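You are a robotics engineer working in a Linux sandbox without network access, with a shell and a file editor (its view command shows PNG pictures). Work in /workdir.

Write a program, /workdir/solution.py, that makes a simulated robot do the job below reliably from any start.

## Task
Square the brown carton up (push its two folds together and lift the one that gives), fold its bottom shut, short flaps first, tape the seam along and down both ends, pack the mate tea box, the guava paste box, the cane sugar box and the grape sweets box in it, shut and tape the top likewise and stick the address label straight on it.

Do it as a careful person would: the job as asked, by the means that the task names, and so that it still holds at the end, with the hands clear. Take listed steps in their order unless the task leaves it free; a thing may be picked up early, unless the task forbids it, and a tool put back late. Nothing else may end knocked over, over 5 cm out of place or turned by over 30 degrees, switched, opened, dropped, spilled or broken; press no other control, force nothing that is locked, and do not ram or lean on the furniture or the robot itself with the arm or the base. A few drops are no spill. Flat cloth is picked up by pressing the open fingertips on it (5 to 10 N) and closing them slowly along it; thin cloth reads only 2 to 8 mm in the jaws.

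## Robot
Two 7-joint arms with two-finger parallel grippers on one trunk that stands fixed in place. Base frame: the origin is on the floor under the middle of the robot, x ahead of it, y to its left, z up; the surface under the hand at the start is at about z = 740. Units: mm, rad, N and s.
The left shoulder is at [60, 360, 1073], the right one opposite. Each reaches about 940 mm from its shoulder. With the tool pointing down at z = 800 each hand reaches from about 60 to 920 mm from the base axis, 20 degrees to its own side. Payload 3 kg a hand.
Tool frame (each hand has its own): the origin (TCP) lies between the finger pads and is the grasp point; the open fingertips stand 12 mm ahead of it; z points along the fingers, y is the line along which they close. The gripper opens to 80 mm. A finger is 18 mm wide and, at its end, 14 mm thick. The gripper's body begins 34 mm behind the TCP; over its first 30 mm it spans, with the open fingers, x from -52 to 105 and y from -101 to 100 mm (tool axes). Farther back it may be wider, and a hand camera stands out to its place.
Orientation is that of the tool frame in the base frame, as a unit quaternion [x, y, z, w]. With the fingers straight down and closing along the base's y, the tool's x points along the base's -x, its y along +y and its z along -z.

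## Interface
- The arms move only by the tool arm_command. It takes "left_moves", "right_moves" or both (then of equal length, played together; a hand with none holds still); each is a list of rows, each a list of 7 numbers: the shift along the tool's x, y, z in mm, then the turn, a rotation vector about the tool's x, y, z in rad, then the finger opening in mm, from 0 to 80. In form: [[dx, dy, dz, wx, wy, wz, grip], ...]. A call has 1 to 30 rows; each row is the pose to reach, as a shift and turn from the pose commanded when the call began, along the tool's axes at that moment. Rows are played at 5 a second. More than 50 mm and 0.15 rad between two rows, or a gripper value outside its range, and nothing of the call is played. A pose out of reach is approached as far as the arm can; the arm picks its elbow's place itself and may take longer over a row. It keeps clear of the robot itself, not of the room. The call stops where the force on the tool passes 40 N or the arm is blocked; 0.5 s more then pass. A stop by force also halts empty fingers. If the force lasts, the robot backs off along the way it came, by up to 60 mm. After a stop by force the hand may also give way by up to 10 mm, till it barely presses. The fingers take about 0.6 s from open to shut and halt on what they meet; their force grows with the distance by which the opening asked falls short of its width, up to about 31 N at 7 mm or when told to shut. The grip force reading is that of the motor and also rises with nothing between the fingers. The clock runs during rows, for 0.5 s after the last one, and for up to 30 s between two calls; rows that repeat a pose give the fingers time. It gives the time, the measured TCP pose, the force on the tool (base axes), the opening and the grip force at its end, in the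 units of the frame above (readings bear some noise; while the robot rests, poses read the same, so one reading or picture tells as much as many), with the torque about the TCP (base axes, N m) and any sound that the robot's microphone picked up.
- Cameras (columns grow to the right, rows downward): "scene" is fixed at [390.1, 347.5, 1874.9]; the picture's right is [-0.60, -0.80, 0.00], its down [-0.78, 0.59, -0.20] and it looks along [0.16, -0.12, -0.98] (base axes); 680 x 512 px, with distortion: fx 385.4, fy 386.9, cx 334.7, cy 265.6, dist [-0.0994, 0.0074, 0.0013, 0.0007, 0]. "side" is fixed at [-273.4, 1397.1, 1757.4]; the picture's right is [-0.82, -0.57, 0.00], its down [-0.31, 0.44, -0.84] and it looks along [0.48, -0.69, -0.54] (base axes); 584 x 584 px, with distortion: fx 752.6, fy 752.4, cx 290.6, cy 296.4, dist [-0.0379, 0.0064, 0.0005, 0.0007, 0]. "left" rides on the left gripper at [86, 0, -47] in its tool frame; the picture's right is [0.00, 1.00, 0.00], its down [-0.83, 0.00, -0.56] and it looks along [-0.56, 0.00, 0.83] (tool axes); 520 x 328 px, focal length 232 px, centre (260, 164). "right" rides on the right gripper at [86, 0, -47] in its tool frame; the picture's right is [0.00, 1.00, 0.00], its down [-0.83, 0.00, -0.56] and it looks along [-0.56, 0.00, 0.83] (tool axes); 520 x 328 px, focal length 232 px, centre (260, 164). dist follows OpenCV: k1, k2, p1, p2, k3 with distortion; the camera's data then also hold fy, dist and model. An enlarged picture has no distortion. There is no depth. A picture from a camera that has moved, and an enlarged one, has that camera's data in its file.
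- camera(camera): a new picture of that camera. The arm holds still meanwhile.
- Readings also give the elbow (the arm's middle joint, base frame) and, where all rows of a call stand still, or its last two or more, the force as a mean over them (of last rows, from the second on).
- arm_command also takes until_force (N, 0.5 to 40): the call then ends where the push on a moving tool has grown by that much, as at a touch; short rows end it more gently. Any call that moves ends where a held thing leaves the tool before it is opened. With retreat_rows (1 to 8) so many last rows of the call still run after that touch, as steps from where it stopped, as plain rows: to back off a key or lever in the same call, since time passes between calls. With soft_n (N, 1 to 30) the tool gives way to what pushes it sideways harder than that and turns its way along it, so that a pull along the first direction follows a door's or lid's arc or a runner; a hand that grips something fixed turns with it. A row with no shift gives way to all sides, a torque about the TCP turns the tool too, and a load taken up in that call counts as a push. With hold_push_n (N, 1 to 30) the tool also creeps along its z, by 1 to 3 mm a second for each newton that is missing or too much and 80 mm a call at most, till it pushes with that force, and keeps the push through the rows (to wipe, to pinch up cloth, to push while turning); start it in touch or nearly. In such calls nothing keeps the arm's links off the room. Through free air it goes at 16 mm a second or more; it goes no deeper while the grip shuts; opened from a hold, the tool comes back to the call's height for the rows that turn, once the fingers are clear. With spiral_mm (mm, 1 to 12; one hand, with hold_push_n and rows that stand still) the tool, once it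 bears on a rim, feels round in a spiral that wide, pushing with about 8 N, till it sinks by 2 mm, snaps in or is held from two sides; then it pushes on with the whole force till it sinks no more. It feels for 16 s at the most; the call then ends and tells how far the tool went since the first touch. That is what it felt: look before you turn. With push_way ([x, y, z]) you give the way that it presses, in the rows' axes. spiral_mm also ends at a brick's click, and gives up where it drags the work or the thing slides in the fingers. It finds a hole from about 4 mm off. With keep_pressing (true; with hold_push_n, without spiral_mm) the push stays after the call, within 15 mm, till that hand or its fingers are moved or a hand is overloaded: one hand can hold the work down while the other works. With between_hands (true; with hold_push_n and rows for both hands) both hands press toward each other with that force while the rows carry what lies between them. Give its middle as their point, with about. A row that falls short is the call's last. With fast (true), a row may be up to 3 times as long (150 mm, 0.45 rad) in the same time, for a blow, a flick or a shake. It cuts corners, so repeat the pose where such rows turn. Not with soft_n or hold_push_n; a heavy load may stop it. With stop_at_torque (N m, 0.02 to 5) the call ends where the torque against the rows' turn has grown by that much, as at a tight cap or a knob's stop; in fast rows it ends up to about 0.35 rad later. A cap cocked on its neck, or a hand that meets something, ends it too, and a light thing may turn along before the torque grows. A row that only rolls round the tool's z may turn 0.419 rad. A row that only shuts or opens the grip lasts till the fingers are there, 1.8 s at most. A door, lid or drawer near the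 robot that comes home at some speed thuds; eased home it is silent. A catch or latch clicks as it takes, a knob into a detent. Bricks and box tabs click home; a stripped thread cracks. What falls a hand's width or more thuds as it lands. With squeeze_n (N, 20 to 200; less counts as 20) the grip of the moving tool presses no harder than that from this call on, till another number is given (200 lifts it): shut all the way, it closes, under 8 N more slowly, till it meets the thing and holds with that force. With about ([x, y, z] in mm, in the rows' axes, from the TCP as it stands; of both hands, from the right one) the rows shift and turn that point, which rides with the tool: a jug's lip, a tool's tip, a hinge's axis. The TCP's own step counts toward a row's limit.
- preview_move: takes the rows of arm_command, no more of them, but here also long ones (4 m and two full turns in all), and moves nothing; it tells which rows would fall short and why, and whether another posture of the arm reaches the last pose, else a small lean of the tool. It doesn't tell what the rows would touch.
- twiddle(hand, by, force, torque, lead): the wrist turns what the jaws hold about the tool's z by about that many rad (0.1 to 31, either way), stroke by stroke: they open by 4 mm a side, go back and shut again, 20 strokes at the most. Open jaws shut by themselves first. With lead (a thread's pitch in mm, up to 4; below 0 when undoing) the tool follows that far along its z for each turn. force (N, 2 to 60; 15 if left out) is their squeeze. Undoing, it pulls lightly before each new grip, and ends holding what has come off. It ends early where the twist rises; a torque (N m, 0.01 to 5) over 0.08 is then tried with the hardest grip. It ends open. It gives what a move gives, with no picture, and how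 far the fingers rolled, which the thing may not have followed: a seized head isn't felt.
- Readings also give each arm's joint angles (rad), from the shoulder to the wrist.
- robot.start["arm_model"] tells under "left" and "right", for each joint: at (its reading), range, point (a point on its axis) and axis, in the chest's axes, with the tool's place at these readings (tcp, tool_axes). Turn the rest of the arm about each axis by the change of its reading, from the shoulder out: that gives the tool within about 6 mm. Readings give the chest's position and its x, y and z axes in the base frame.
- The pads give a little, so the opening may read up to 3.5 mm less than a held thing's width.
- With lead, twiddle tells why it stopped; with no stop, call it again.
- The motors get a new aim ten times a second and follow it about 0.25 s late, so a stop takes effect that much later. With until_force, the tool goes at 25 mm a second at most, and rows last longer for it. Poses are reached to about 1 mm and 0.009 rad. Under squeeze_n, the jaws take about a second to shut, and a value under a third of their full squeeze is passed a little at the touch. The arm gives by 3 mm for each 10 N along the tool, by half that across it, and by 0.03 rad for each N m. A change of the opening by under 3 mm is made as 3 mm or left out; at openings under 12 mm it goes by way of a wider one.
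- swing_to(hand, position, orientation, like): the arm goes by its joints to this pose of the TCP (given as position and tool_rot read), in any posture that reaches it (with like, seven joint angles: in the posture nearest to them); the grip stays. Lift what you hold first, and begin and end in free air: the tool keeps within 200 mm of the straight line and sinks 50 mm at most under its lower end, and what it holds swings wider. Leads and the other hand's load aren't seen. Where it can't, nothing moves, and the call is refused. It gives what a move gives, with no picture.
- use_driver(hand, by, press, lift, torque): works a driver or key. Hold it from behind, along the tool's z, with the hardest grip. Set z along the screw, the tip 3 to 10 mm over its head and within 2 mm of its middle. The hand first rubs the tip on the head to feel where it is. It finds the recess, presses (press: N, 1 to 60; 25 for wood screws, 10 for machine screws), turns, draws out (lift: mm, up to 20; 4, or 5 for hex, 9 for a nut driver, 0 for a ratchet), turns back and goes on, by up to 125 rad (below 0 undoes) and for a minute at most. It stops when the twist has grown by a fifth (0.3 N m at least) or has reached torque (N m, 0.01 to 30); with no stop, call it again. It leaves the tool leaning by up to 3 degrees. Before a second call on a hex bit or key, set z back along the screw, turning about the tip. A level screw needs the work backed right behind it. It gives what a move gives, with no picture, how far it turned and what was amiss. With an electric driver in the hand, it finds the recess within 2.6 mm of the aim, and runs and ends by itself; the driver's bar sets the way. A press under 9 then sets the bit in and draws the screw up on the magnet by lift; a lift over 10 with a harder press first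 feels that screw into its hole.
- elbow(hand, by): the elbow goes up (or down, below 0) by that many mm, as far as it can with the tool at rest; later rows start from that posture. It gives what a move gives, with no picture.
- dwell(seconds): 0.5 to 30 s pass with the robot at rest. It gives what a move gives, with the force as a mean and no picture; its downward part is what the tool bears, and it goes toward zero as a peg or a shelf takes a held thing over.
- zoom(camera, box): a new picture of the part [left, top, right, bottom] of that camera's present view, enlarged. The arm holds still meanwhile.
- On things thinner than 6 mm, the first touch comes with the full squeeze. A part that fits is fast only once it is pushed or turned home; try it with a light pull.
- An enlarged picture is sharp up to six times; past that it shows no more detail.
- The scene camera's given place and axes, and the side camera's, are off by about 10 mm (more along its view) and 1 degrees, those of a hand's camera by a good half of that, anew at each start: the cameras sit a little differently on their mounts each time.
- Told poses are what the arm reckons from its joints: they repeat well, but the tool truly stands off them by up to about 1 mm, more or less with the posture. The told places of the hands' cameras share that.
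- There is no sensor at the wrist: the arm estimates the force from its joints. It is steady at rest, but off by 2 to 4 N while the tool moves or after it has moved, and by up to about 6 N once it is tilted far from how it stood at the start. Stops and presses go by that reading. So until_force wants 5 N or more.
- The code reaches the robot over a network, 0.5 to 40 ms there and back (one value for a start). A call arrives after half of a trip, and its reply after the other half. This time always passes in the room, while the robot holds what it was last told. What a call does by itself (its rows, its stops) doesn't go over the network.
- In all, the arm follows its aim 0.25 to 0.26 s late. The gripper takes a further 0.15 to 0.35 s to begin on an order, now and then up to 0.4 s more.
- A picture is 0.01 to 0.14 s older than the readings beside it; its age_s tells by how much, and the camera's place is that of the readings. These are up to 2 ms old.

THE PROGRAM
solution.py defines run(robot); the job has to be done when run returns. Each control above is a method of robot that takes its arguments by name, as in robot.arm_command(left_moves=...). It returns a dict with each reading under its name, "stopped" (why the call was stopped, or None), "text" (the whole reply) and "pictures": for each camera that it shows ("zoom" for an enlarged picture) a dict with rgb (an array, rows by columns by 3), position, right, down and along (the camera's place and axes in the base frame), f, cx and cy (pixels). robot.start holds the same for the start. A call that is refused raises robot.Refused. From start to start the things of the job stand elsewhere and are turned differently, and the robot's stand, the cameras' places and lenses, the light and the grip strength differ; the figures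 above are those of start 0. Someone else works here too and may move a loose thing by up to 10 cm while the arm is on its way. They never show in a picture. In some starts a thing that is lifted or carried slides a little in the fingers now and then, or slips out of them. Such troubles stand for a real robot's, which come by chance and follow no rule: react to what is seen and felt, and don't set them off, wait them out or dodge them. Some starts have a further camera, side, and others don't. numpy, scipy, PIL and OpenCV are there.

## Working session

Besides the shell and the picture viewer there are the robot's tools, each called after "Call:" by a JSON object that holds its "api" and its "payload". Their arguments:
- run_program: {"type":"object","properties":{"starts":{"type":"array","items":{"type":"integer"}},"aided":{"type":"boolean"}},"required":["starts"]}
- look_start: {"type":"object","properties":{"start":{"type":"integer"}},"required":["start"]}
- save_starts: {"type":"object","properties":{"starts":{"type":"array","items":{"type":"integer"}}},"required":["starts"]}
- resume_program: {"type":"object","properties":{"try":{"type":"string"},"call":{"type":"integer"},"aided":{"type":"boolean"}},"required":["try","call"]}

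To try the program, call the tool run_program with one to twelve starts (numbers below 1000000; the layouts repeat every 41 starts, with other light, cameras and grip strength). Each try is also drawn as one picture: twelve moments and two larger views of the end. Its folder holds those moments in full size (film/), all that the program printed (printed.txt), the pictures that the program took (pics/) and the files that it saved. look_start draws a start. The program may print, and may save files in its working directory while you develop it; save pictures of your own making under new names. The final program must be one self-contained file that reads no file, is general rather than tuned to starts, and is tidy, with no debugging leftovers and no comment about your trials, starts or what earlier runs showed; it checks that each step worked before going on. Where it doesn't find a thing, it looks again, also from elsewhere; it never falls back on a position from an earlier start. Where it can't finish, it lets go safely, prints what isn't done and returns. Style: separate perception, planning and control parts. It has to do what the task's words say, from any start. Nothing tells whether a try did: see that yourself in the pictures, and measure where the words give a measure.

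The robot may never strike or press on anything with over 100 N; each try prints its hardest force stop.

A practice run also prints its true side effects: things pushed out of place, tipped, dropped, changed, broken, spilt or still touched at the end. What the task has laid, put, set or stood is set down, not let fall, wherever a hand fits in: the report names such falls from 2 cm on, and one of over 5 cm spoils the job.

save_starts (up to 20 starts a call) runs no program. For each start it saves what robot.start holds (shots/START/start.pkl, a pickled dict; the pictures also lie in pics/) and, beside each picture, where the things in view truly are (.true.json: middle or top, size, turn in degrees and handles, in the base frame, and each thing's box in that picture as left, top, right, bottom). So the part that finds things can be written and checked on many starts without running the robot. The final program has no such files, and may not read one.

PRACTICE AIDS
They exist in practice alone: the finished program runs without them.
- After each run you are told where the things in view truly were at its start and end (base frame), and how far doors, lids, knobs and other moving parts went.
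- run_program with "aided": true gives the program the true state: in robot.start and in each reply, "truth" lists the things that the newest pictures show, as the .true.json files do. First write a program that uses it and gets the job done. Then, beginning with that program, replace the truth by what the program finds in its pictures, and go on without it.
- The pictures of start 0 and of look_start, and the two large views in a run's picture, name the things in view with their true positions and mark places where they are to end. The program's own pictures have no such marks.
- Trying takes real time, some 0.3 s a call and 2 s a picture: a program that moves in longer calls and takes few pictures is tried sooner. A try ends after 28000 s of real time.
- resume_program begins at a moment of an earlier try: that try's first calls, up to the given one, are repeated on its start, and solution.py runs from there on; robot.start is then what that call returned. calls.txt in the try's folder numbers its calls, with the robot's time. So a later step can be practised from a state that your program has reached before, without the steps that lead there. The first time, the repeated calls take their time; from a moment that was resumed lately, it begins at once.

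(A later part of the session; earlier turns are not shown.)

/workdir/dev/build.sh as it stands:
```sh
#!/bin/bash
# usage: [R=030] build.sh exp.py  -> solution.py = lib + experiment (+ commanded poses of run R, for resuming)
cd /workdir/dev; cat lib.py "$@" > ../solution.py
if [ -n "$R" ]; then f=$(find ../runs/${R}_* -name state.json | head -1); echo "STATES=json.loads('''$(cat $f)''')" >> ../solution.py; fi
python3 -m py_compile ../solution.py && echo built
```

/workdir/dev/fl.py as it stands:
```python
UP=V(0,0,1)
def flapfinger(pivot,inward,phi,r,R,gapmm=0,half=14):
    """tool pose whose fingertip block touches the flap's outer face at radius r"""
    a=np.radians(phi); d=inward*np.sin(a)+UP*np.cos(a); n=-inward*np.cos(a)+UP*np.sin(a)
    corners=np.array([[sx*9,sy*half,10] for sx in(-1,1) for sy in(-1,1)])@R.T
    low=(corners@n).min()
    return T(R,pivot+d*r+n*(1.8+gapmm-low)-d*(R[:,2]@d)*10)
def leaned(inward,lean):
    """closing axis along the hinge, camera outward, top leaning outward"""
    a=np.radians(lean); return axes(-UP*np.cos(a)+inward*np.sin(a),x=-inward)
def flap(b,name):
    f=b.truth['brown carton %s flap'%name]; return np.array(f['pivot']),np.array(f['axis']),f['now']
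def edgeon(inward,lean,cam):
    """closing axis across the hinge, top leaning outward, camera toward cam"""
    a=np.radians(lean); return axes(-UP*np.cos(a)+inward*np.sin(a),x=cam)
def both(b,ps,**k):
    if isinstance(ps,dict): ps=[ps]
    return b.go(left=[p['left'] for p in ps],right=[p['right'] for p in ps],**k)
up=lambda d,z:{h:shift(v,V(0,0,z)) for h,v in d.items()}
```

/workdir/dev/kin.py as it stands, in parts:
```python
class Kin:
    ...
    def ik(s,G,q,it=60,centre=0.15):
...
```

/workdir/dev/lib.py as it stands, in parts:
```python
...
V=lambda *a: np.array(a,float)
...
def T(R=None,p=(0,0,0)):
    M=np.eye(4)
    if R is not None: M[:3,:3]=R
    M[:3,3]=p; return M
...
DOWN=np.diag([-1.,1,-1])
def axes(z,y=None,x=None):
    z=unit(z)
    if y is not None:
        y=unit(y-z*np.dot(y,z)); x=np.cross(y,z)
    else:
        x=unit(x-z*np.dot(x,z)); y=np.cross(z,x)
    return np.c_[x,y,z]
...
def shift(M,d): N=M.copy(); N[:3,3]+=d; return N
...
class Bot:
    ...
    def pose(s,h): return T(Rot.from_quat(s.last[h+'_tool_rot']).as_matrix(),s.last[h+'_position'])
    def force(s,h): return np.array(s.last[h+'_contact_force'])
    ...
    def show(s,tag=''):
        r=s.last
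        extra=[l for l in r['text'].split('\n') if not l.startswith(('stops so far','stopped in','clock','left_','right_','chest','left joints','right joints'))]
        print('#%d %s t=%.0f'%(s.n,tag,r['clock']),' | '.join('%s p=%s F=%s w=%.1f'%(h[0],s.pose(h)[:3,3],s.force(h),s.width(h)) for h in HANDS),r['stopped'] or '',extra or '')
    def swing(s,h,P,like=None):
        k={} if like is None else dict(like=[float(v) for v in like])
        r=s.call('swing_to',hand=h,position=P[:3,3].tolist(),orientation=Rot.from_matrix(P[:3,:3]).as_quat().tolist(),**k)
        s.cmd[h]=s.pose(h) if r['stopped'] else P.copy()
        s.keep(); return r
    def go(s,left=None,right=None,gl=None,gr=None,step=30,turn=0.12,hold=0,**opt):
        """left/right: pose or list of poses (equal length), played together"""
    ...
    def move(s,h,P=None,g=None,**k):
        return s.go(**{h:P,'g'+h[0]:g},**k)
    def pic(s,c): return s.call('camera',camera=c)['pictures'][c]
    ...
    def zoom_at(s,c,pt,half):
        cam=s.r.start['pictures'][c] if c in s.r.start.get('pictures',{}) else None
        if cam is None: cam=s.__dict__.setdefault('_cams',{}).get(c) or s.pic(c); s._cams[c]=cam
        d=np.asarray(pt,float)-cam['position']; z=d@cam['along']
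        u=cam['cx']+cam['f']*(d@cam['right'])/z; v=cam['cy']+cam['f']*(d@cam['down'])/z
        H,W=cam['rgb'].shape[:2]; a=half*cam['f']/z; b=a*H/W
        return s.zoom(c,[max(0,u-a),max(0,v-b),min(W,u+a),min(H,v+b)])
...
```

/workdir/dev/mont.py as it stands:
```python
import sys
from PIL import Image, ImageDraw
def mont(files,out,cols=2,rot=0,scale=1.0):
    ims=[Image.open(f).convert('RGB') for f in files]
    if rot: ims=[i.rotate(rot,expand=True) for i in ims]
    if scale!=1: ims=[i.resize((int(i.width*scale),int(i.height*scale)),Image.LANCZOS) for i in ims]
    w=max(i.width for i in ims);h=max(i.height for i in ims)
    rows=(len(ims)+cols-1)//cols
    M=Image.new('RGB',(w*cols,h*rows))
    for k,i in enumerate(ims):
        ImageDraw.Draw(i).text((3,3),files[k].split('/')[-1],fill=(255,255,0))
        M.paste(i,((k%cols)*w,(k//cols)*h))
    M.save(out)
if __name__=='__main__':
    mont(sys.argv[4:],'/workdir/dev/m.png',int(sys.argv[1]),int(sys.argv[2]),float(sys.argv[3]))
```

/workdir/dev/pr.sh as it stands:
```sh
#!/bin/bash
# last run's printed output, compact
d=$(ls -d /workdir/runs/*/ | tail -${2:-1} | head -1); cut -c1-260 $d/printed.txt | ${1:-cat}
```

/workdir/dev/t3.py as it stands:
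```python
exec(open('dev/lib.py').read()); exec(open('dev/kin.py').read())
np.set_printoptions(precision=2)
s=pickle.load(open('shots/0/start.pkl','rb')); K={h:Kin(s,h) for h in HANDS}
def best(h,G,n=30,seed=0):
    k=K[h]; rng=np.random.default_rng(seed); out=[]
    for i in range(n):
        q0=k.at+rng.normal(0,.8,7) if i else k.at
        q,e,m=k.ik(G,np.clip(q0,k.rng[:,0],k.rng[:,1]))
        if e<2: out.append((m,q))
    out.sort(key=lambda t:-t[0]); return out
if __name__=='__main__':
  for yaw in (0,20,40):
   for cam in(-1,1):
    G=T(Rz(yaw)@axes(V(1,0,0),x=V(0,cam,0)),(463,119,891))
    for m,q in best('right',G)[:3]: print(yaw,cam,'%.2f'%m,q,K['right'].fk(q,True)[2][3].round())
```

Call:
{"api": "resume_program", "payload": {"try": "runs/034_start0", "call": 168, "aided": true}}

```text
start 0: the program ran to its end; ended at 318 s after 23 calls; force stops 0; side effects: none; picture: runs/035_start0/film.png
truly, at the start (base frame, mm): brown carton middle [575.0, 155.0, 742.0], turned -90.0 degrees; mate tea box middle [506.0, 385.0, 759.0], turned -136.0 degrees; brown carton inside top [520.0, 155.0, 818.0], turned -90.0 degrees; guava paste box middle [439.0, 528.0, 757.0], turned 87.0 degrees; cane sugar box middle [619.0, 355.0, 755.0], turned -63.0 degrees; grape sweets box middle [719.0, 391.0, 756.0], turned 103.0 degrees; address label middle [565.0, -370.0, 815.0], turned -90.0 degrees; brown carton back top flap middle [674.0, 5.0, 751.0], turned to 0.0 degrees (shut 90.0, open 0.0); brown carton back wall middle [575.0, 5.0, 751.0], turned to 178.0 degrees (shut 90.0, open 0.0); red tape gun middle [614.0, -218.0, 769.0], turned 5.0 degrees; brown carton back bottom flap middle [476.0, 5.0, 751.0], turned to 0.0 degrees (shut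 90.0, open 0.0); brown carton front top flap middle [674.0, 155.0, 742.0], turned to 0.0 degrees (shut 90.0, open 0.0); brown carton left top flap middle [670.0, 190.0, 748.0], turned to 0.0 degrees (shut 90.0, open 0.0); brown carton left bottom flap middle [480.0, 190.0, 748.0], turned to 0.0 degrees (shut 90.0, open 0.0); table football ball middle [557.0, 554.0, 763.0], turned -176.0 degrees; brown carton left wall middle [575.0, 190.0, 748.0], turned to 2.0 degrees (shut 90.0, open 0.0)
truly, at the end (base frame, mm): brown carton middle [521.0, 76.0, 876.0], turned -90.0 degrees; mate tea box middle [505.0, 386.0, 759.0], turned -136.0 degrees; brown carton inside top [597.0, 76.0, 931.0], turned -90.0 degrees; guava paste box middle [439.0, 528.0, 757.0], turned 87.0 degrees; cane sugar box middle [619.0, 355.0, 755.0], turned -63.0 degrees; grape sweets box middle [719.0, 391.0, 756.0], turned 103.0 degrees; address label middle [565.0, -370.0, 815.0], turned -90.0 degrees; red tape gun middle [617.0, -224.0, 769.0], turned 7.0 degrees; brown carton right wall middle [598.0, -37.0, 876.0], turned to 88.9 degrees (shut 90.0, open 0.0); label feeder middle [591.0, -370.0, 777.0], turned -90.0 degrees; brown carton right top flap middle [598.0, -37.0, 782.0], turned to 0.0 degrees (shut 90.0, open 0.0); brown carton right bottom flap middle [598.0, 1.0, 933.0], turned to 90.0 degrees (shut 90.0, open 0.0); brown carton front bottom flap middle [559.0, 76.0, 937.0], turned to 90.3 degrees (shut 90.0, open 0.0); brown carton back bottom flap middle [636.0, 74.0, 937.0], turned to 90.3 degrees (shut 90.0, open 0.0); brown carton back wall middle [674.0, 74.0, 876.0], turned to 91.1 degrees (shut 90.0, open 0.0); brown carton front top flap middle [522.0, 76.0, 778.0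], turned to 1.3 degrees (shut 90.0, open 0.0)
truly, parts that move: brown carton back top flap turns from 90 (shut) to 0 (open) degrees: 0 at the start, 0 to 1.3 on the way, 1.3 at the end; brown carton back wall turns from 90 (shut) to 0 (open) degrees: 178 at the start, 91.1 to 178 on the way, 91.1 at the end; brown carton back bottom flap turns from 90 (shut) to 0 (open) degrees: 0 at the start, 0 to 90.3 on the way, 90.3 at the end; brown carton front top flap turns from 90 (shut) to 0 (open) degrees: 0 at the start, 0 to 2 on the way, 1.3 at the end; brown carton left top flap turns from 90 (shut) to 0 (open) degrees: 0 at the start, 0 to 0 on the way, 0 at the end; brown carton left bottom flap turns from 90 (shut) to 0 (open) degrees: 0 at the start, 0 to 90 on the way, 90 at the end; brown carton left wall turns from 90 (shut) to 0 (open) degrees: 2 at the start, 2 to 88.9 on the way, 88.9 at the end; brown carton front bottom flap turns from 90 (shut) to 0 (open) degrees: 90 at the start, 90 to 90.3 on the way, 90.3 at the end
state restored
#2  t=278 l p=[598.6  56.9 962.9] F=[-0.9 -0.4 -0.5] w=72.0 | r p=[ 595.9  353.4 1003.3] F=[ 0.5  1.2 -4.8] w=22.0  
[-0.2  0.4  0.8  1.9 -0.4  0.9 -0.8] [255.9, 341.1, 1334.0]
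#3 held roller[597.9 188.1 924.8] F[ 1.7  1.1 -4.9] M0.49 w22.0 | L F[-0.1  4.2 11.9] | [521.0, 58.0, 876.0] y-90 t90 bb=90 fb=90 lb=90 rb=90 
#5 9 roller[597.7 182.2 923.2] F[-0.7  7.2 -5.6] M0.83 w22.0 | L F[ 0.6  1.  11.4] | [521.0, 56.0, 876.0] y-90 t90 bb=90 fb=90 lb=90 rb=90  heard: rip
#6 5 roller[596.3 180.3 922.8] F[ 1.   9.3 -4.1] M0.93 w22.1 | L F[ 0.6 -1.9 10.4] | [520.0, 55.0, 876.0] y-90 t90 bb=90 fb=90 lb=90 rb=90 
#7 2 roller[596.6 176.9 921.8] F[-0.3  7.7 -4.1] M1.02 w22.6 | L F[ 0.8 -2.6 10.5] | [520.0, 55.0, 876.0] y-90 t90 bb=90 fb=90 lb=90 rb=90  heard: rip
#8 905 roller[596.5 176.8 902.6] F[-0.4 10.3 -5.3] M0.94 w22.6 | L F[ 0.8 -2.4 10.5] | [520.0, 55.0, 876.0] y-90 t90 bb=90 fb=90 lb=90 rb=90  heard: rip
#9 885 roller[596.4 176.7 882.3] F[ 0.3  9.9 -2.7] M0.91 w22.6 | L F[ 0.8 -2.4 10.5] | [520.0, 55.0, 876.0] y-90 t90 bb=90 fb=90 lb=90 rb=90 
#10 875 roller[596.7 176.8 872.8] F[-0.5  6.7 -4.3] M1.01 w22.6 | L F[ 0.6 -2.3 10.4] | [520.0, 55.0, 876.0] y-90 t90 bb=90 fb=90 lb=90 rb=90 
#11 -55 roller[597.3 176.5 874.9] F[ 1.8  1.9 -4.4] M0.42 w22.6 | L F[ 0.5 -2.3 10.5] | [520.0, 55.0, 876.0] y-90 t90 bb=90 fb=90 lb=90 rb=90 
#12 -40 roller[595.5 181.3 873.4] F[-0.5 10.1 -6.5] M0.67 w22.6 | L F[ 0.  -5.6  9.8] | [520.0, 54.0, 876.0] y-90 t90 bb=90 fb=90 lb=90 rb=90 
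#13 off roller[597.6 200.9 874.5] F[ 1.1  1.1 -3.9] M0.42 w22.6 | L F[ 0.  -3.9 10.3] | [520.0, 54.0, 876.0] y-90 t90 bb=90 fb=90 lb=90 rb=90 
#14 off roller[597.8 213.9 870.7] F[ 1.1  1.4 -4.6] M0.47 w22.6 | L F[ 0.2 -4.   9.7] | [520.0, 54.0, 876.0] y-90 t90 bb=90 fb=90 lb=90 rb=90 
#16 back roller[ 598.3 -211.7  909.8] F[ 1.2  1.2 -4.8] M0.09 w22.0 | L F[-0.6  0.6  0.3] | [521.0, 76.0, 876.0] y-90 t90 bb=90 fb=90 lb=90 rb=90  heard: snap, rip, snap
#20  t=314 l p=[ 480.3  519.9 1209.5] F=[-2.1  0.3  1.2] w=72.0 | r p=[ 578.1 -237.7  777.1] F=[-1.4 -0.2  2. ] w=22.0  
   gun  [617.0, -224.0, 769.0] 7.0 0 [[526.0, -252.0, 769.0]] M [0.11, 0.1, 0.02] gf 0.2 in hand [ 51.   -8.4 124.5] [-42.1  11.2 120.4]
```

```bash
cd /workdir; dev/pr.sh | head -8 | cut -c1-200; python3 dev/mont.py 2 0 1 $(ls $(ls -d runs/*/ | tail -1)pics/*.png | grep -E 'side|zoom' | tail -3 | sed -n '1p;3p')
```

```text
state restored
#2  t=278 l p=[598.6  56.9 962.9] F=[-0.9 -0.4 -0.5] w=72.0 | r p=[ 595.9  353.4 1003.3] F=[ 0.5  1.2 -4.8] w=22.0  
[-0.2  0.4  0.8  1.9 -0.4  0.9 -0.8] [255.9, 341.1, 1334.0]
#3 held roller[597.9 188.1 924.8] F[ 1.7  1.1 -4.9] M0.49 w22.0 | L F[-0.1  4.2 11.9] | [521.0, 58.0, 876.0] y-90 t90 bb=90 fb=90 lb=90 rb=90 
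#5 9 roller[597.7 182.2 923.2] F[-0.7  7.2 -5.6] M0.83 w22.0 | L F[ 0.6  1.  11.4] | [521.0, 56.0, 876.0] y-90 t90 bb=90 fb=90 lb=90 rb=90  heard: rip
#6 5 roller[596.3 180.3 922.8] F[ 1.   9.3 -4.1] M0.93 w22.1 | L F[ 0.6 -1.9 10.4] | [520.0, 55.0, 876.0] y-90 t90 bb=90 fb=90 lb=90 rb=90 
#7 2 roller[596.6 176.9 921.8] F[-0.3  7.7 -4.1] M1.02 w22.6 | L F[ 0.8 -2.6 10.5] | [520.0, 55.0, 876.0] y-90 t90 bb=90 fb=90 lb=90 rb=90  heard: rip
#8 905 roller[596.5 176.8 902.6] F[-0.4 10.3 -5.3] M0.94 w22.6 | L F[ 0.8 -2.4 10.5] | [520.0, 55.0, 876.0] y-90 t90 bb=90 fb=90 lb=90 rb=90  heard: rip
```

View /workdir/dev/m.png

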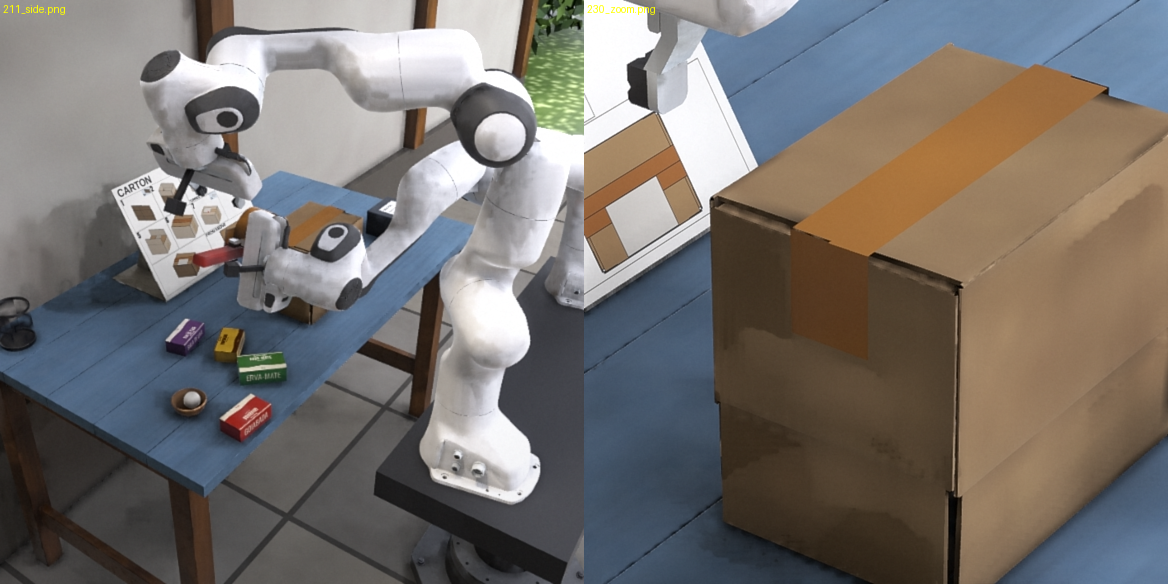

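```bash
cd /workdir
cat > dev/flip.py <<'E'
def flipR(s,rho,lean):
    R=axes(V(0,-s,0),x=V(0,0,-1)); R=Ry(rho)@R
    return R@Ry(lean)
def onwall(R,pt,n,half=54):
    c=np.array([[sx*9,sy*half,10] for sx in(-1,1) for sy in(-1,1)])@R.T
    return T(R,pt-R[:,2]*10+n*((R[:,2]*10)@n-(c@n).min()))
E
cat > dev/t4.py <<'E'
exec(open('dev/t3.py').read().split("if __name__")[0]); exec(open('dev/flip.py').read())
print(flipR(1,0,30)[:,2],flipR(1,90,0)[:,0],flipR(1,180,-40)[:,2])
for X,Y in((597,76),(660,30),(560,-80)):
 for h,s in(('left',1),('right',-1)):
  for sg in(1,-1):
    path=[(0,30,895),(0,0,940)]+[(sg*r,0,940) for r in range(20,181,20)]+[(sg*180,-20,900),(sg*180,-40,784)]
    Gs=[onwall(flipR(s,r,l),V(X,Y+s*113,z),V(0,s,0)) for r,l,z in path]
    res=[]
    for m,q in best(h,Gs[0],14):
        q0=q; mm=m; ok=True
        for G in Gs[1:]:
            q2,e,m=K[h].ik(G,q); ok&=e<2 and abs(q2-q).max()<1.0; q=q2; mm=min(mm,m)
        if ok: res.append((mm,q0,q))
    res.sort(key=lambda t:-t[0])
    print(X,Y,h,sg,[('%.2f'%m,a.round(1).tolist(),b.round(1).tolist()) for m,a,b in res[:1]])
E
python3 dev/t4.py; tail -1 runs/035_start0/calls.txt
```

```text
[ 0.   -0.87 -0.5 ] [-1.  0. -0.] [ 0.   -0.77 -0.64]
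597 76 left 1 [('0.90', [0.4, 0.4, -0.4, 2.1, 1.4, 1.3, -2.5], [0.3, 0.6, -0.2, 2.1, 1.4, 1.0, 0.6])]
597 76 left -1 []
597 76 right 1 [('0.97', [0.7, 0.5, -0.4, 2.1, 1.6, 1.1, -2.4], [-0.0, 0.7, 0.4, 2.0, 1.3, 0.6, 0.7])]
597 76 right -1 []
660 30 left 1 [('1.00', [0.3, 0.6, -0.2, 1.9, 1.4, 1.2, -2.4], [0.1, 0.7, 0.1, 1.8, 1.2, 0.9, 0.7])]
660 30 left -1 []
660 30 right 1 [('0.96', [0.2, 0.6, 0.1, 1.9, 1.3, 1.0, -2.3], [0.1, 0.8, 0.2, 1.8, 1.2, 0.8, 0.8])]
660 30 right -1 []
560 -80 left 1 [('0.86', [0.1, 0.4, 0.3, 2.2, 1.5, 0.9, -2.4], [-0.1, 0.7, 0.6, 2.1, 1.3, 0.5, 0.7])]
560 -80 left -1 []
560 -80 right 1 [('0.77', [0.6, 0.4, -0.6, 2.3, 1.4, 1.3, -2.5], [0.5, 0.6, -0.4, 2.2, 1.5, 1.1, 0.5])]
560 -80 right -1 []
191 317.6 s camera
```

```bash
cd /workdir; cat >> dev/flip.py <<'E'
def two(b,tag=''):
    c=b.truth['brown carton']; t=b.truth
    fl=' '.join('%s=%.0f'%(k.split()[2][0]+k.split()[3][0],v['now']) for k,v in sorted(t.items()) if 'flap' in k and 'top' in k)
    heard=[l for l in b.last['text'].split('\n') if l.startswith('heard')]
    print('#%d %s L%s F%s R%s F%s | %s y%.0f t%.0f %s'%(b.n,tag,b.pose('left')[:3,3],b.force('left'),b.pose('right')[:3,3],b.force('right'),c['centre'],c['yaw'],c['tilt'],fl),b.last['stopped'] or '',*heard)
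def flip(b,X,Y):
    def P(rho,lean,z,gap):
        return {h:onwall(flipR(s,rho,lean),V(X,Y+s*(113.6+gap),z),V(0,s,0)) for h,s in(('left',1),('right',-1))}
    b.go(left=shift(b.cmd['left'],V(0,0,max(0,1100-b.cmd['left'][2,3]))),right=shift(b.cmd['right'],V(0,0,max(0,1100-b.cmd['right'][2,3]))),gl=80,gr=80)
    p=P(0,45,1050,60)
    b.swing('left',p['left'],like=[0.4,0.4,-0.4,2.1,1.4,1.3,-2.5]); b.swing('right',p['right'],like=[0.5,0.5,-0.2,2.1,1.5,1.1,-2.4]); two(b)
    both(b,P(0,45,861,20),step=40); two(b)
    both(b,P(0,45,861,-4),step=5,hold=1); two(b,'squeeze')
    both(b,[P(0,45,880,-4),P(0,30,910,-4),P(0,15,930,-4),P(0,0,940,-4)],hold=1); two(b,'up')
    both(b,[P(r,0,940,-4) for r in range(10,181,10)],turn=.3,hold=1); two(b,'rolled'); b.pic('side')
    both(b,[P(180,-12,900,-4),P(180,-25,835,-4)],hold=1); two(b,'low')
    both(b,P(180,-25,818,-4),step=5,hold=1); two(b,'down')
    both(b,P(180,-25,818,20),step=5,hold=1); two(b,'off')
    both(b,P(180,-25,1050,70),step=40); two(b,'clear')
E
cat > dev/e1.py <<'E'
def run(robot):
    b=Bot(robot); b.pic('scene'); b.pic('side')
    flip(b,597.5,75)
    b.go(left=T(DOWN,(500,400,1050)),right=T(DOWN,(500,-300,1050)),step=45); b.pic('scene'); b.pic('side'); two(b)
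    print([ (k,v.get('centre',v.get('top')),v.get('yaw')) for k,v in b.truth.items() if 'box' in k or 'inside' in k or 'wall' in k])
E
sed -i 's/b.go(left=T(DOWN,(500,400,1050)),right=T(DOWN,(500,-300,1050)),step=45)/b.swing("left",T(DOWN,(500,400,1050))); b.swing("right",T(DOWN,(500,-300,1050)))/' dev/e1.py
sed -i 's/turn=.3,hold=1/turn=.18,hold=1/; s/range(10,181,10)\],turn=.18/range(6,181,6)],turn=.14/' dev/flip.py
R=035 dev/build.sh fl.py gun.py flip.py e1.py
```

```text
built
```

Call:
{"api": "resume_program", "payload": {"try": "runs/035_start0", "call": 191, "aided": true}}

```text
start 0: the program ran to its end; ended at 354 s after 19 calls; force stops 1, the hardest at 40 N; side effects: none; picture: runs/036_start0/film.png
truly, at the start (base frame, mm): brown carton middle [575.0, 155.0, 742.0], turned -90.0 degrees; mate tea box middle [506.0, 385.0, 759.0], turned -136.0 degrees; brown carton inside top [520.0, 155.0, 818.0], turned -90.0 degrees; guava paste box middle [439.0, 528.0, 757.0], turned 87.0 degrees; cane sugar box middle [619.0, 355.0, 755.0], turned -63.0 degrees; grape sweets box middle [719.0, 391.0, 756.0], turned 103.0 degrees; address label middle [565.0, -370.0, 815.0], turned -90.0 degrees; brown carton back top flap middle [674.0, 5.0, 751.0], turned to 0.0 degrees (shut 90.0, open 0.0); brown carton back wall middle [575.0, 5.0, 751.0], turned to 178.0 degrees (shut 90.0, open 0.0); red tape gun middle [614.0, -218.0, 769.0], turned 5.0 degrees; brown carton back bottom flap middle [476.0, 5.0, 751.0], turned to 0.0 degrees (shut 90.0, open 0.0); brown carton front top flap middle [674.0, 155.0, 742.0], turned to 0.0 degrees (shut 90.0, open 0.0); brown carton left top flap middle [670.0, 190.0, 748.0], turned to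 0.0 degrees (shut 90.0, open 0.0); brown carton left bottom flap middle [480.0, 190.0, 748.0], turned to 0.0 degrees (shut 90.0, open 0.0); table football ball middle [557.0, 554.0, 763.0], turned -176.0 degrees; brown carton left wall middle [575.0, 190.0, 748.0], turned to 2.0 degrees (shut 90.0, open 0.0)
truly, at the end (base frame, mm): brown carton middle [673.0, 74.0, 802.0], turned -91.0 degrees; mate tea box middle [505.0, 386.0, 759.0], turned -136.0 degrees; brown carton inside top [596.0, 76.0, 748.0], turned -91.0 degrees; guava paste box middle [439.0, 528.0, 757.0], turned 87.0 degrees; cane sugar box middle [619.0, 355.0, 755.0], turned -63.0 degrees; grape sweets box middle [719.0, 391.0, 756.0], turned 103.0 degrees; address label middle [565.0, -370.0, 815.0], turned -90.0 degrees; brown carton left top flap middle [598.0, 187.0, 897.0], turned to 0.4 degrees (shut 90.0, open 0.0); label feeder middle [591.0, -370.0, 777.0], turned -90.0 degrees; brown carton right top flap middle [594.0, -36.0, 897.0], turned to 0.7 degrees (shut 90.0, open 0.0); red tape gun middle [617.0, -223.0, 769.0], turned 7.0 degrees; table football ball middle [557.0, 554.0, 763.0], turned -176.0 degrees; brown carton left wall middle [598.0, 187.0, 802.0], turned to 89.0 degrees (shut 90.0, open 0.0); small wooden dish middle [560.0, 560.0, 754.0], turned -90.0 degrees; brown carton back top flap middle [520.0, 75.0, 901.0], turned to 1.1 degrees (shut 90.0, open 0.0); brown carton right wall middle [593.0, -37.0, 802.0], turned to 89.0 degrees (shut 90.0, open 0.0)
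truly, parts that move: brown carton back top flap turns from 90 (shut) to 0 (open) degrees: 0 at the start, 0 to 1.3 on the way, 1.1 at the end; brown carton back wall turns from 90 (shut) to 0 (open) degrees: 178 at the start, 91 to 178 on the way, 91 at the end; brown carton back bottom flap turns from 90 (shut) to 0 (open) degrees: 0 at the start, 0 to 90.3 on the way, 90.3 at the end; brown carton front top flap turns from 90 (shut) to 0 (open) degrees: 0 at the start, 0 to 2 on the way, 1 at the end; brown carton left top flap turns from 90 (shut) to 0 (open) degrees: 0 at the start, 0 to 0.4 on the way, 0.4 at the end; brown carton left bottom flap turns from 90 (shut) to 0 (open) degrees: 0 at the start, 0 to 90 on the way, 90 at the end; brown carton left wall turns from 90 (shut) to 0 (open) degrees: 2 at the start, 2 to 89 on the way, 89 at the end; brown carton front bottom flap turns from 90 (shut) to 0 (open) degrees: 90.3 at the start, 90.3 to 90.3 on the way, 90.3 at the end
#5  L[ 597.7  262.  1057.2] F[ 0.3 -0.4 -3.1] R[ 597.4 -111.7 1056.8] F[ 0.2  0.8 -0.3] | [521.0, 76.0, 876.0] y-90 t90 ft=1 lt=-0 rt=0 
#6  L[597.7 221.4 868.1] F[ 0.5 -0.8 -2.9] R[597.4 -72.7 868.3] F[ 0.3 -0.1 -0.9] | [521.0, 76.0, 876.0] y-90 t90 ft=1 lt=-0 rt=0 
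#7 squeeze L[598.3 203.6 868.5] F[ 0.1 10.2 -4. ] R[598.9 -53.6 867.9] F[  1.3 -10.   -3.3] | [522.0, 75.0, 876.0] y-89 t90 ft=1 lt=-0 rt=0 
#8 up L[598.4 201.  939.8] F[ 1.3  8.7 -6.1] R[598.7 -50.7 939.6] F[-0.8 -9.5 -1.8] | [522.0, 75.0, 889.0] y-89 t90 ft=1 lt=-0 rt=0 
#10 rolled L[598.4 200.7 939.2] F[ 2.1  9.9 -7.2] R[598.5 -50.9 939.5] F[-0.7 -9.1  1.3] | [674.0, 74.0, 991.0] y-91 t92 ft=1 lt=-0 rt=0 
#12 low L[599.4 203.1 855.2] F[ 1.2 -1.8 -5.4] R[599.  -53.6 853.9] F[0.7 0.6 0.3] | [673.0, 75.0, 802.0] y-91 t90 bt=1 ft=1 lt=0 rt=1 stopped in row 6 (right hand): the force on the tool passed its limit at 40 N (the readings are from after the stop); the commanded pose is now the measured one
#13 down L[597.3 203.5 821.9] F[ 1.9  9.7 -4.6] R[598.5 -53.2 822.7] F[ 0.  -8.6  0.2] | [673.0, 74.0, 802.0] y-91 t90 bt=1 ft=1 lt=0 rt=1 
#14 off L[597.2 221.3 822.1] F[ 0.4 -1.6 -5.2] R[597.4 -70.9 822.9] F[ 0.   1.8 -0.6] | [673.0, 74.0, 802.0] y-91 t90 bt=1 ft=1 lt=0 rt=1 
#15 clear L[ 597.9  272.3 1054. ] F[ 1.7 -1.  -4.9] R[ 597.5 -119.9 1055.2] F[2.1 1.5 0.2] | [673.0, 74.0, 802.0] y-91 t90 bt=1 ft=1 lt=0 rt=1 
#19  L[ 499.8  399.9 1049.9] F[-0.4  1.  -0.8] R[ 500.5 -299.4 1050.2] F[ 2.4  0.4 -0.9] | [673.0, 74.0, 802.0] y-91 t90 bt=1 ft=1 lt=0 rt=1 
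[('mate tea box', [505.0, 386.0, 759.0], -136.0), ('brown carton inside', [596.0, 76.0, 748.0], -91.0), ('guava paste box', [439.0, 528.0, 757.0], 87.0), ('cane sugar box', [619.0, 355.0, 755.0], -63.0), ('grape sweets box', [719.0, 391.0, 756.0], 103.0), ('brown carton right wall', [593.0, -37.0, 802.0], None), ('brown carton left wall', [598.0, 187.0, 802.0], None), ('brown carton back wall', [519.0, 75.0, 802.0], None)]
```

```bash
cd /workdir; python3 dev/mont.py 2 0 1 $(ls $(ls -d runs/*/ | tail -1)pics/*.png | grep -E 'side' | tail -2)
```

```text
(no output)
```

View /workdir/dev/m.png

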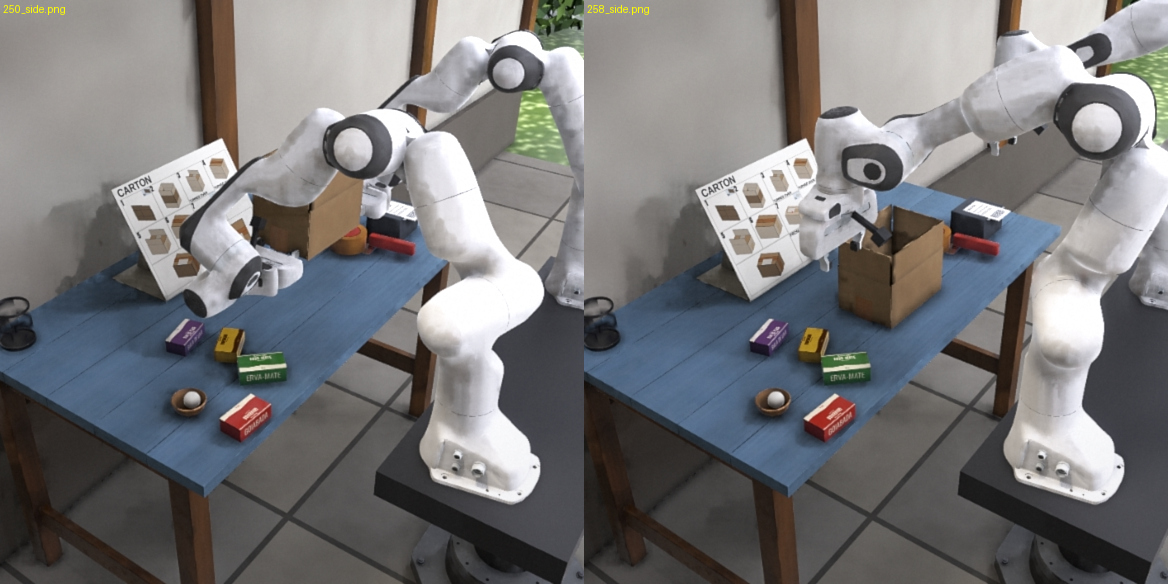

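```bash
cd /workdir; sed -n '192,200p' runs/036_start0/calls.txt | tr '\n' ';'; cat > dev/e1.py <<'E'
def run(robot):
    b=Bot(robot); b.pic('scene'); b.pic('side'); X,Y=597.5,75
    def P(rho,lean,z,gap):
        return {h:onwall(flipR(s,rho,lean),V(X,Y+s*(113.6+gap),z),V(0,s,0)) for h,s in(('left',1),('right',-1))}
    G=-6
    both(b,P(0,45,861,G),step=5,hold=1); two(b,'squeeze')
    both(b,P(0,45,880,G),step=8); two(b,'lift')
    both(b,[P(0,l,880+(45-l)*4/3,G) for l in(42,39,36,33,30)],step=8,turn=.06); two(b,'30')
    both(b,[P(0,l,880+(45-l)*4/3,G) for l in(27,24,21,18,15)],step=8,turn=.06); two(b,'15')
    both(b,[P(0,l,880+(45-l)*4/3,G) for l in(12,9,6,3,0)],step=8,turn=.06); two(b,'0')
    both(b,[P(r,0,940,G) for r in range(6,181,6)],turn=.14,hold=1); two(b,'rolled')
    both(b,[P(180,-l,940-l*2,G) for l in range(3,25,3)],step=8,turn=.06); two(b,'leaned')
    both(b,P(180,-24,835,G),step=8); two(b,'low')
    both(b,P(180,-24,818,G),step=5,hold=1); two(b,'down')
    both(b,P(180,-24,818,20),step=5,hold=1); two(b,'off')
    both(b,P(180,-24,1050,70),step=40); two(b,'clear')
    b.swing("left",T(DOWN,(500,400,1050))); b.swing("right",T(DOWN,(500,-300,1050))); b.pic('scene'); two(b)
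E
R=036 dev/build.sh fl.py gun.py flip.py e1.py
```

```text
192 317.9 s camera;193 317.9 s camera;194 320.1 s arm_command;195 323.1 s swing_to;196 326.9 s swing_to;197 328.4 s arm_command;198 330.1 s arm_command;199 332.9 s arm_command;200 336.6 s arm_command;built
```

Call:
{"api": "resume_program", "payload": {"try": "runs/036_start0", "call": 197, "aided": true}}

```text
start 0: the program ran to its end; ended at 358 s after 17 calls; force stops 0; side effects: none; picture: runs/037_start0/film.png
truly, at the start (base frame, mm): brown carton middle [575.0, 155.0, 742.0], turned -90.0 degrees; mate tea box middle [506.0, 385.0, 759.0], turned -136.0 degrees; brown carton inside top [520.0, 155.0, 818.0], turned -90.0 degrees; guava paste box middle [439.0, 528.0, 757.0], turned 87.0 degrees; cane sugar box middle [619.0, 355.0, 755.0], turned -63.0 degrees; grape sweets box middle [719.0, 391.0, 756.0], turned 103.0 degrees; address label middle [565.0, -370.0, 815.0], turned -90.0 degrees; brown carton back top flap middle [674.0, 5.0, 751.0], turned to 0.0 degrees (shut 90.0, open 0.0); brown carton back wall middle [575.0, 5.0, 751.0], turned to 178.0 degrees (shut 90.0, open 0.0); red tape gun middle [614.0, -218.0, 769.0], turned 5.0 degrees; brown carton back bottom flap middle [476.0, 5.0, 751.0], turned to 0.0 degrees (shut 90.0, open 0.0); brown carton front top flap middle [674.0, 155.0, 742.0], turned to 0.0 degrees (shut 90.0, open 0.0); brown carton left top flap middle [670.0, 190.0, 748.0], turned to 0.0 degrees (shut 90.0, open 0.0); brown carton left bottom flap middle [480.0, 190.0, 748.0], turned to 0.0 degrees (shut 90.0, open 0.0); table football ball middle [557.0, 554.0, 763.0], turned -176.0 degrees; brown carton left wall middle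 [575.0, 190.0, 748.0], turned to 2.0 degrees (shut 90.0, open 0.0)
truly, at the end (base frame, mm): brown carton middle [679.0, 75.0, 802.0], turned -91.0 degrees; mate tea box middle [505.0, 386.0, 759.0], turned -136.0 degrees; brown carton inside top [602.0, 76.0, 748.0], turned -91.0 degrees; guava paste box middle [439.0, 528.0, 757.0], turned 87.0 degrees; cane sugar box middle [619.0, 355.0, 755.0], turned -63.0 degrees; grape sweets box middle [719.0, 391.0, 756.0], turned 103.0 degrees; address label middle [565.0, -370.0, 815.0], turned -90.0 degrees; brown carton left top flap middle [604.0, 186.0, 897.0], turned to 1.3 degrees (shut 90.0, open 0.0); label feeder middle [591.0, -370.0, 777.0], turned -90.0 degrees; brown carton right top flap middle [600.0, -36.0, 897.0], turned to 1.3 degrees (shut 90.0, open 0.0); red tape gun middle [617.0, -223.0, 769.0], turned 7.0 degrees; table football ball middle [557.0, 554.0, 763.0], turned -176.0 degrees; brown carton left wall middle [604.0, 186.0, 802.0], turned to 88.9 degrees (shut 90.0, open 0.0); small wooden dish middle [560.0, 560.0, 754.0], turned -90.0 degrees; brown carton back top flap middle [526.0, 75.0, 901.0], turned to 1.1 degrees (shut 90.0, open 0.0); brown carton right wall middle [600.0, -37.0, 802.0], turned to 88.9 degrees (shut 90.0, open 0.0)
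truly, parts that move: brown carton back top flap turns from 90 (shut) to 0 (open) degrees: 0 at the start, 0 to 1.1 on the way, 1.1 at the end; brown carton back wall turns from 90 (shut) to 0 (open) degrees: 178 at the start, 91.1 to 178 on the way, 91.1 at the end; brown carton back bottom flap turns from 90 (shut) to 0 (open) degrees: 0 at the start, 0 to 90.3 on the way, 90.2 at the end; brown carton front top flap turns from 90 (shut) to 0 (open) degrees: 0 at the start, 0 to 1.3 on the way, 1.2 at the end; brown carton left top flap turns from 90 (shut) to 0 (open) degrees: 0 at the start, 0 to 8.6 on the way, 1.3 at the end; brown carton left bottom flap turns from 90 (shut) to 0 (open) degrees: 0 at the start, 0 to 90 on the way, 89.9 at the end; brown carton left wall turns from 90 (shut) to 0 (open) degrees: 2 at the start, 2 to 88.9 on the way, 88.9 at the end; brown carton right wall turns from 90 (shut) to 0 (open) degrees: 88.9 at the start, 88.9 to 88.9 on the way, 88.9 at the end
state restored
#3 squeeze L[598.4 203.6 868.4] F[ 0.2 13.3 -3.8] R[598.7 -53.4 867.2] F[  1.8 -14.1  -1.4] | [522.0, 75.0, 876.0] y-89 t90 lt=-0 rt=0 
#4 lift L[597.8 203.4 886.9] F[-0.6 13.2 -3.9] R[599.7 -53.3 887.1] F[  1.3 -13.2  -1.7] | [522.0, 75.0, 876.0] y-89 t90 lt=-0 rt=0 
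#5 30 L[598.6 203.8 904.8] F[ 0.5 12.3 -3.7] R[599.3 -53.5 904.5] F[  0.3 -11.4  -2.4] | [522.0, 75.0, 876.0] y-89 t90 lt=-0 rt=0 
#6 15 L[598.8 201.8 922.7] F[ 0.9 12.5 -5.9] R[599.3 -53.2 921.7] F[  0.2 -12.6  -1.4] | [522.0, 74.0, 879.0] y-89 t90 lt=-0 rt=0 
#7 0 L[598.2 200.8 939.4] F[ 1.7 12.1 -7.1] R[599.1 -50.8 938.8] F[  1.4 -11.6  -1.5] | [521.0, 74.0, 900.0] y-89 t90 lt=-0 rt=0 
#9 rolled L[599.  201.2 938.9] F[ 4.1 13.9 -7.1] R[599.7 -50.5 939.4] F[ -0.7 -12.6   0.3] | [678.0, 75.0, 979.0] y-91 t90 lt=-0 rt=0 
#10 leaned L[597.8 197.5 897.1] F[ 0.7  2.4 -5.2] R[598.2 -47.4 896.5] F[-0.1 -1.8 -0.6] | [679.0, 75.0, 802.0] y-91 t90 ft=1 lt=9 rt=8 
#11 low L[598.2 203.5 838.4] F[ 2.  12.5 -5.9] R[599.1 -53.  838.6] F[  2.1 -11.8  -0.4] | [679.0, 75.0, 802.0] y-91 t90 ft=1 lt=1 rt=1 
#12 down L[597.8 203.4 822.2] F[ 1.1 11.8 -4.6] R[598.7 -53.1 821.1] F[  1.  -12.8   1.8] | [679.0, 75.0, 802.0] y-91 t90 ft=1 lt=1 rt=1 
#13 off L[597.2 221.4 822.3] F[ 0.2 -1.8 -4.3] R[597.6 -71.8 821.8] F[-1.2  1.6  0.8] | [679.0, 75.0, 802.0] y-91 t90 ft=1 lt=1 rt=1 
#14 clear L[ 597.5  271.4 1053.4] F[ 1.8 -1.4 -7.7] R[ 597.6 -121.7 1053.7] F[ 1.6  1.9 -1.8] | [679.0, 75.0, 802.0] y-91 t90 ft=1 lt=1 rt=1 
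#17  L[ 499.9  400.2 1050. ] F[-1.4  1.2 -1.1] R[ 499.8 -300.  1049.5] F[ 0.8  0.  -0.6] | [679.0, 75.0, 802.0] y-91 t90 bt=1 ft=1 lt=1 rt=1
```

```bash
cd /workdir
tail -1 runs/037_start0/calls.txt
cat > dev/e1.py <<'E'
def run(robot):
    b=Bot(robot); b.pic('scene'); b.pic('side'); X,Y=602,76
    for name,y,z in(('mate tea box',-45,906),('guava paste box',45,945)):
        o=b.truth[name]; c=np.array(o['centre']); yaw=(o['yaw']+90)%180-90; L,Wd,Hh=o['size']
        P=T(Rz(yaw)@DOWN,c+V(0,0,Hh/2-6))
        b.move('left',shift(P,V(0,0,150)),g=80,step=45); b.move('left',shift(P,V(0,0,30))); b.move('left',P,step=8); b.move('left',g=0,hold=5,squeeze_n=20); b.show()
        f0=b.force('left')
        b.move('left',shift(P,V(0,0,260)),hold=2); b.show(); b.move('left',T(DOWN,(X,Y+y,1020))); b.move('left',T(DOWN,(X,Y+y,z)),step=15,hold=1); b.show()
        b.move('left',g=Wd+6,hold=3); b.show(); b.move('left',T(DOWN,(X,Y+y,1020))); b.move('left',T(DOWN,(500,400,1020)),step=45); b.pic('scene'); print(b.truth[name])
    b.zoom_at('scene',(X,Y,850),200)
E
R=037 dev/build.sh fl.py gun.py flip.py e1.py
```

```text
214 357.7 s camera
built
```

Call:
{"api": "resume_program", "payload": {"try": "runs/037_start0", "call": 214, "aided": true}}

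```text
start 0: the program ran to its end; ended at 401 s after 25 calls; force stops 0; side effects: parcel mate was dropped, not set down; parcel guava was dropped, not set down; mate tea box was let fall 12 cm into its place; guava paste box was let fall 17 cm into its place; picture: runs/038_start0/film.png
truly, at the start (base frame, mm): brown carton middle [575.0, 155.0, 742.0], turned -90.0 degrees; mate tea box middle [506.0, 385.0, 759.0], turned -136.0 degrees; brown carton inside top [520.0, 155.0, 818.0], turned -90.0 degrees; guava paste box middle [439.0, 528.0, 757.0], turned 87.0 degrees; cane sugar box middle [619.0, 355.0, 755.0], turned -63.0 degrees; grape sweets box middle [719.0, 391.0, 756.0], turned 103.0 degrees; address label middle [565.0, -370.0, 815.0], turned -90.0 degrees; brown carton back top flap middle [674.0, 5.0, 751.0], turned to 0.0 degrees (shut 90.0, open 0.0); brown carton back wall middle [575.0, 5.0, 751.0], turned to 178.0 degrees (shut 90.0, open 0.0); red tape gun middle [614.0, -218.0, 769.0], turned 5.0 degrees; brown carton back bottom flap middle [476.0, 5.0, 751.0], turned to 0.0 degrees (shut 90.0, open 0.0); brown carton front top flap middle [674.0, 155.0, 742.0], turned to 0.0 degrees (shut 90.0, open 0.0); brown carton left top flap middle [670.0, 190.0, 748.0], turned to 0.0 degrees (shut 90.0, open 0.0); brown carton left bottom flap middle [480.0, 190.0, 748.0], turned to 0.0 degrees (shut 90.0, open 0.0); table football ball middle [557.0, 554.0, 763.0], turned -176.0 degrees; brown carton left wall middle [575.0, 190.0, 748.0], turned to 2.0 degrees (shut 90.0, open 0.0)
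truly, at the end (base frame, mm): brown carton middle [686.0, 74.0, 802.0], turned -91.0 degrees; mate tea box middle [609.0, 31.0, 766.0], turned 180.0 degrees; brown carton inside top [609.0, 76.0, 748.0], turned -91.0 degrees; guava paste box middle [613.0, 104.0, 763.0], turned 3.0 degrees; cane sugar box middle [619.0, 355.0, 755.0], turned -63.0 degrees; grape sweets box middle [719.0, 391.0, 756.0], turned 103.0 degrees; address label middle [565.0, -370.0, 815.0], turned -90.0 degrees; brown carton left top flap middle [611.0, 185.0, 897.0], turned to 1.2 degrees (shut 90.0, open 0.0); label feeder middle [591.0, -370.0, 777.0], turned -90.0 degrees; table football ball middle [557.0, 554.0, 763.0], turned -176.0 degrees; small wooden dish middle [560.0, 560.0, 754.0], turned -90.0 degrees; brown carton right top flap middle [606.0, -37.0, 897.0], turned to 1.3 degrees (shut 90.0, open 0.0); brown carton left wall middle [611.0, 186.0, 802.0], turned to 88.9 degrees (shut 90.0, open 0.0); red tape gun middle [617.0, -223.0, 769.0], turned 7.0 degrees; brown carton back top flap middle [533.0, 75.0, 901.0], turned to 0.9 degrees (shut 90.0, open 0.0); brown carton right wall middle [606.0, -37.0, 802.0], turned to 88.9 degrees (shut 90.0, open 0.0)
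truly, parts that move: brown carton back top flap turns from 90 (shut) to 0 (open) degrees: 0 at the start, 0 to 1.1 on the way, 0.9 at the end; brown carton back wall turns from 90 (shut) to 0 (open) degrees: 178 at the start, 91.1 to 178 on the way, 91.1 at the end; brown carton back bottom flap turns from 90 (shut) to 0 (open) degrees: 0 at the start, 0 to 90.3 on the way, 90 at the end; brown carton front top flap turns from 90 (shut) to 0 (open) degrees: 0 at the start, 0 to 1.3 on the way, 1.2 at the end; brown carton left top flap turns from 90 (shut) to 0 (open) degrees: 0 at the start, 0 to 8.6 on the way, 1.2 at the end; brown carton left bottom flap turns from 90 (shut) to 0 (open) degrees: 0 at the start, 0 to 90 on the way, 89.7 at the end; brown carton left wall turns from 90 (shut) to 0 (open) degrees: 2 at the start, 2 to 88.9 on the way, 88.9 at the end; brown carton right wall turns from 90 (shut) to 0 (open) degrees: 88.9 at the start, 88.9 to 88.9 on the way, 88.9 at the end
state restored
#6  t=365 l p=[505.1 386.3 772.2] F=[ 0.6  0.9 -0.9] w=54.9 | r p=[ 499.8 -299.8 1049.8] F=[ 1.5  0.3 -2.1] w=80.0  
#7  t=368 l p=[ 504.6  385.9 1031.5] F=[-1.1  1.1 -1.7] w=54.9 | r p=[ 499.8 -299.9 1049.8] F=[ 3.4 -2.2 -3.1] w=80.0  
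#9  t=374 l p=[602.1  30.6 906. ] F=[-1.1  0.2 -0.3] w=54.9 | r p=[ 499.9 -299.8 1049.8] F=[ 0.7 -1.4 -3.7] w=80.0  
#10  t=375 l p=[602.3  30.9 905.8] F=[-0.8  0.2  0.6] w=61.8 | r p=[ 499.9 -299.8 1049.8] F=[ 0.6 -1.4 -3.7] w=80.0  ['heard: thud']
{'name': 'mate tea box', 'centre': [603.0, 32.0, 766.0], 'size': [100.0, 56.0, 38.0], 'yaw': -180.0, 'tilt': 0, 'foot_top_z': [747.0, 786.0]}
#17  t=388 l p=[438.4 528.1 768.3] F=[-2.   0.3  0.9] w=52.0 | r p=[ 499.9 -299.8 1049.8] F=[ 0.5  0.4 -2.9] w=80.0  
#18  t=390 l p=[ 438.8  527.9 1027.9] F=[ 0.4 -0.9 -1.5] w=52.0 | r p=[ 499.8 -299.8 1049.8] F=[ 1.2 -0.9 -1.5] w=80.0  
#20  t=396 l p=[602.  121.  944.5] F=[ 0.6  1.6 -2.8] w=52.0 | r p=[ 500.  -299.8 1049.7] F=[ 2.7  0.2 -1. ] w=80.0  
#21  t=397 l p=[601.9 121.  944.9] F=[ 0.4  1.7 -0.4] w=60.1 | r p=[ 499.8 -299.8 1049.8] F=[ 2.7  0.3 -1. ] w=80.0  ['heard: thud']
{'name': 'guava paste box', 'centre': [613.0, 104.0, 763.0], 'size': [95.0, 54.0, 34.0], 'yaw': 3.0, 'tilt': 6, 'foot_top_z': [744.0, 783.0]}
```

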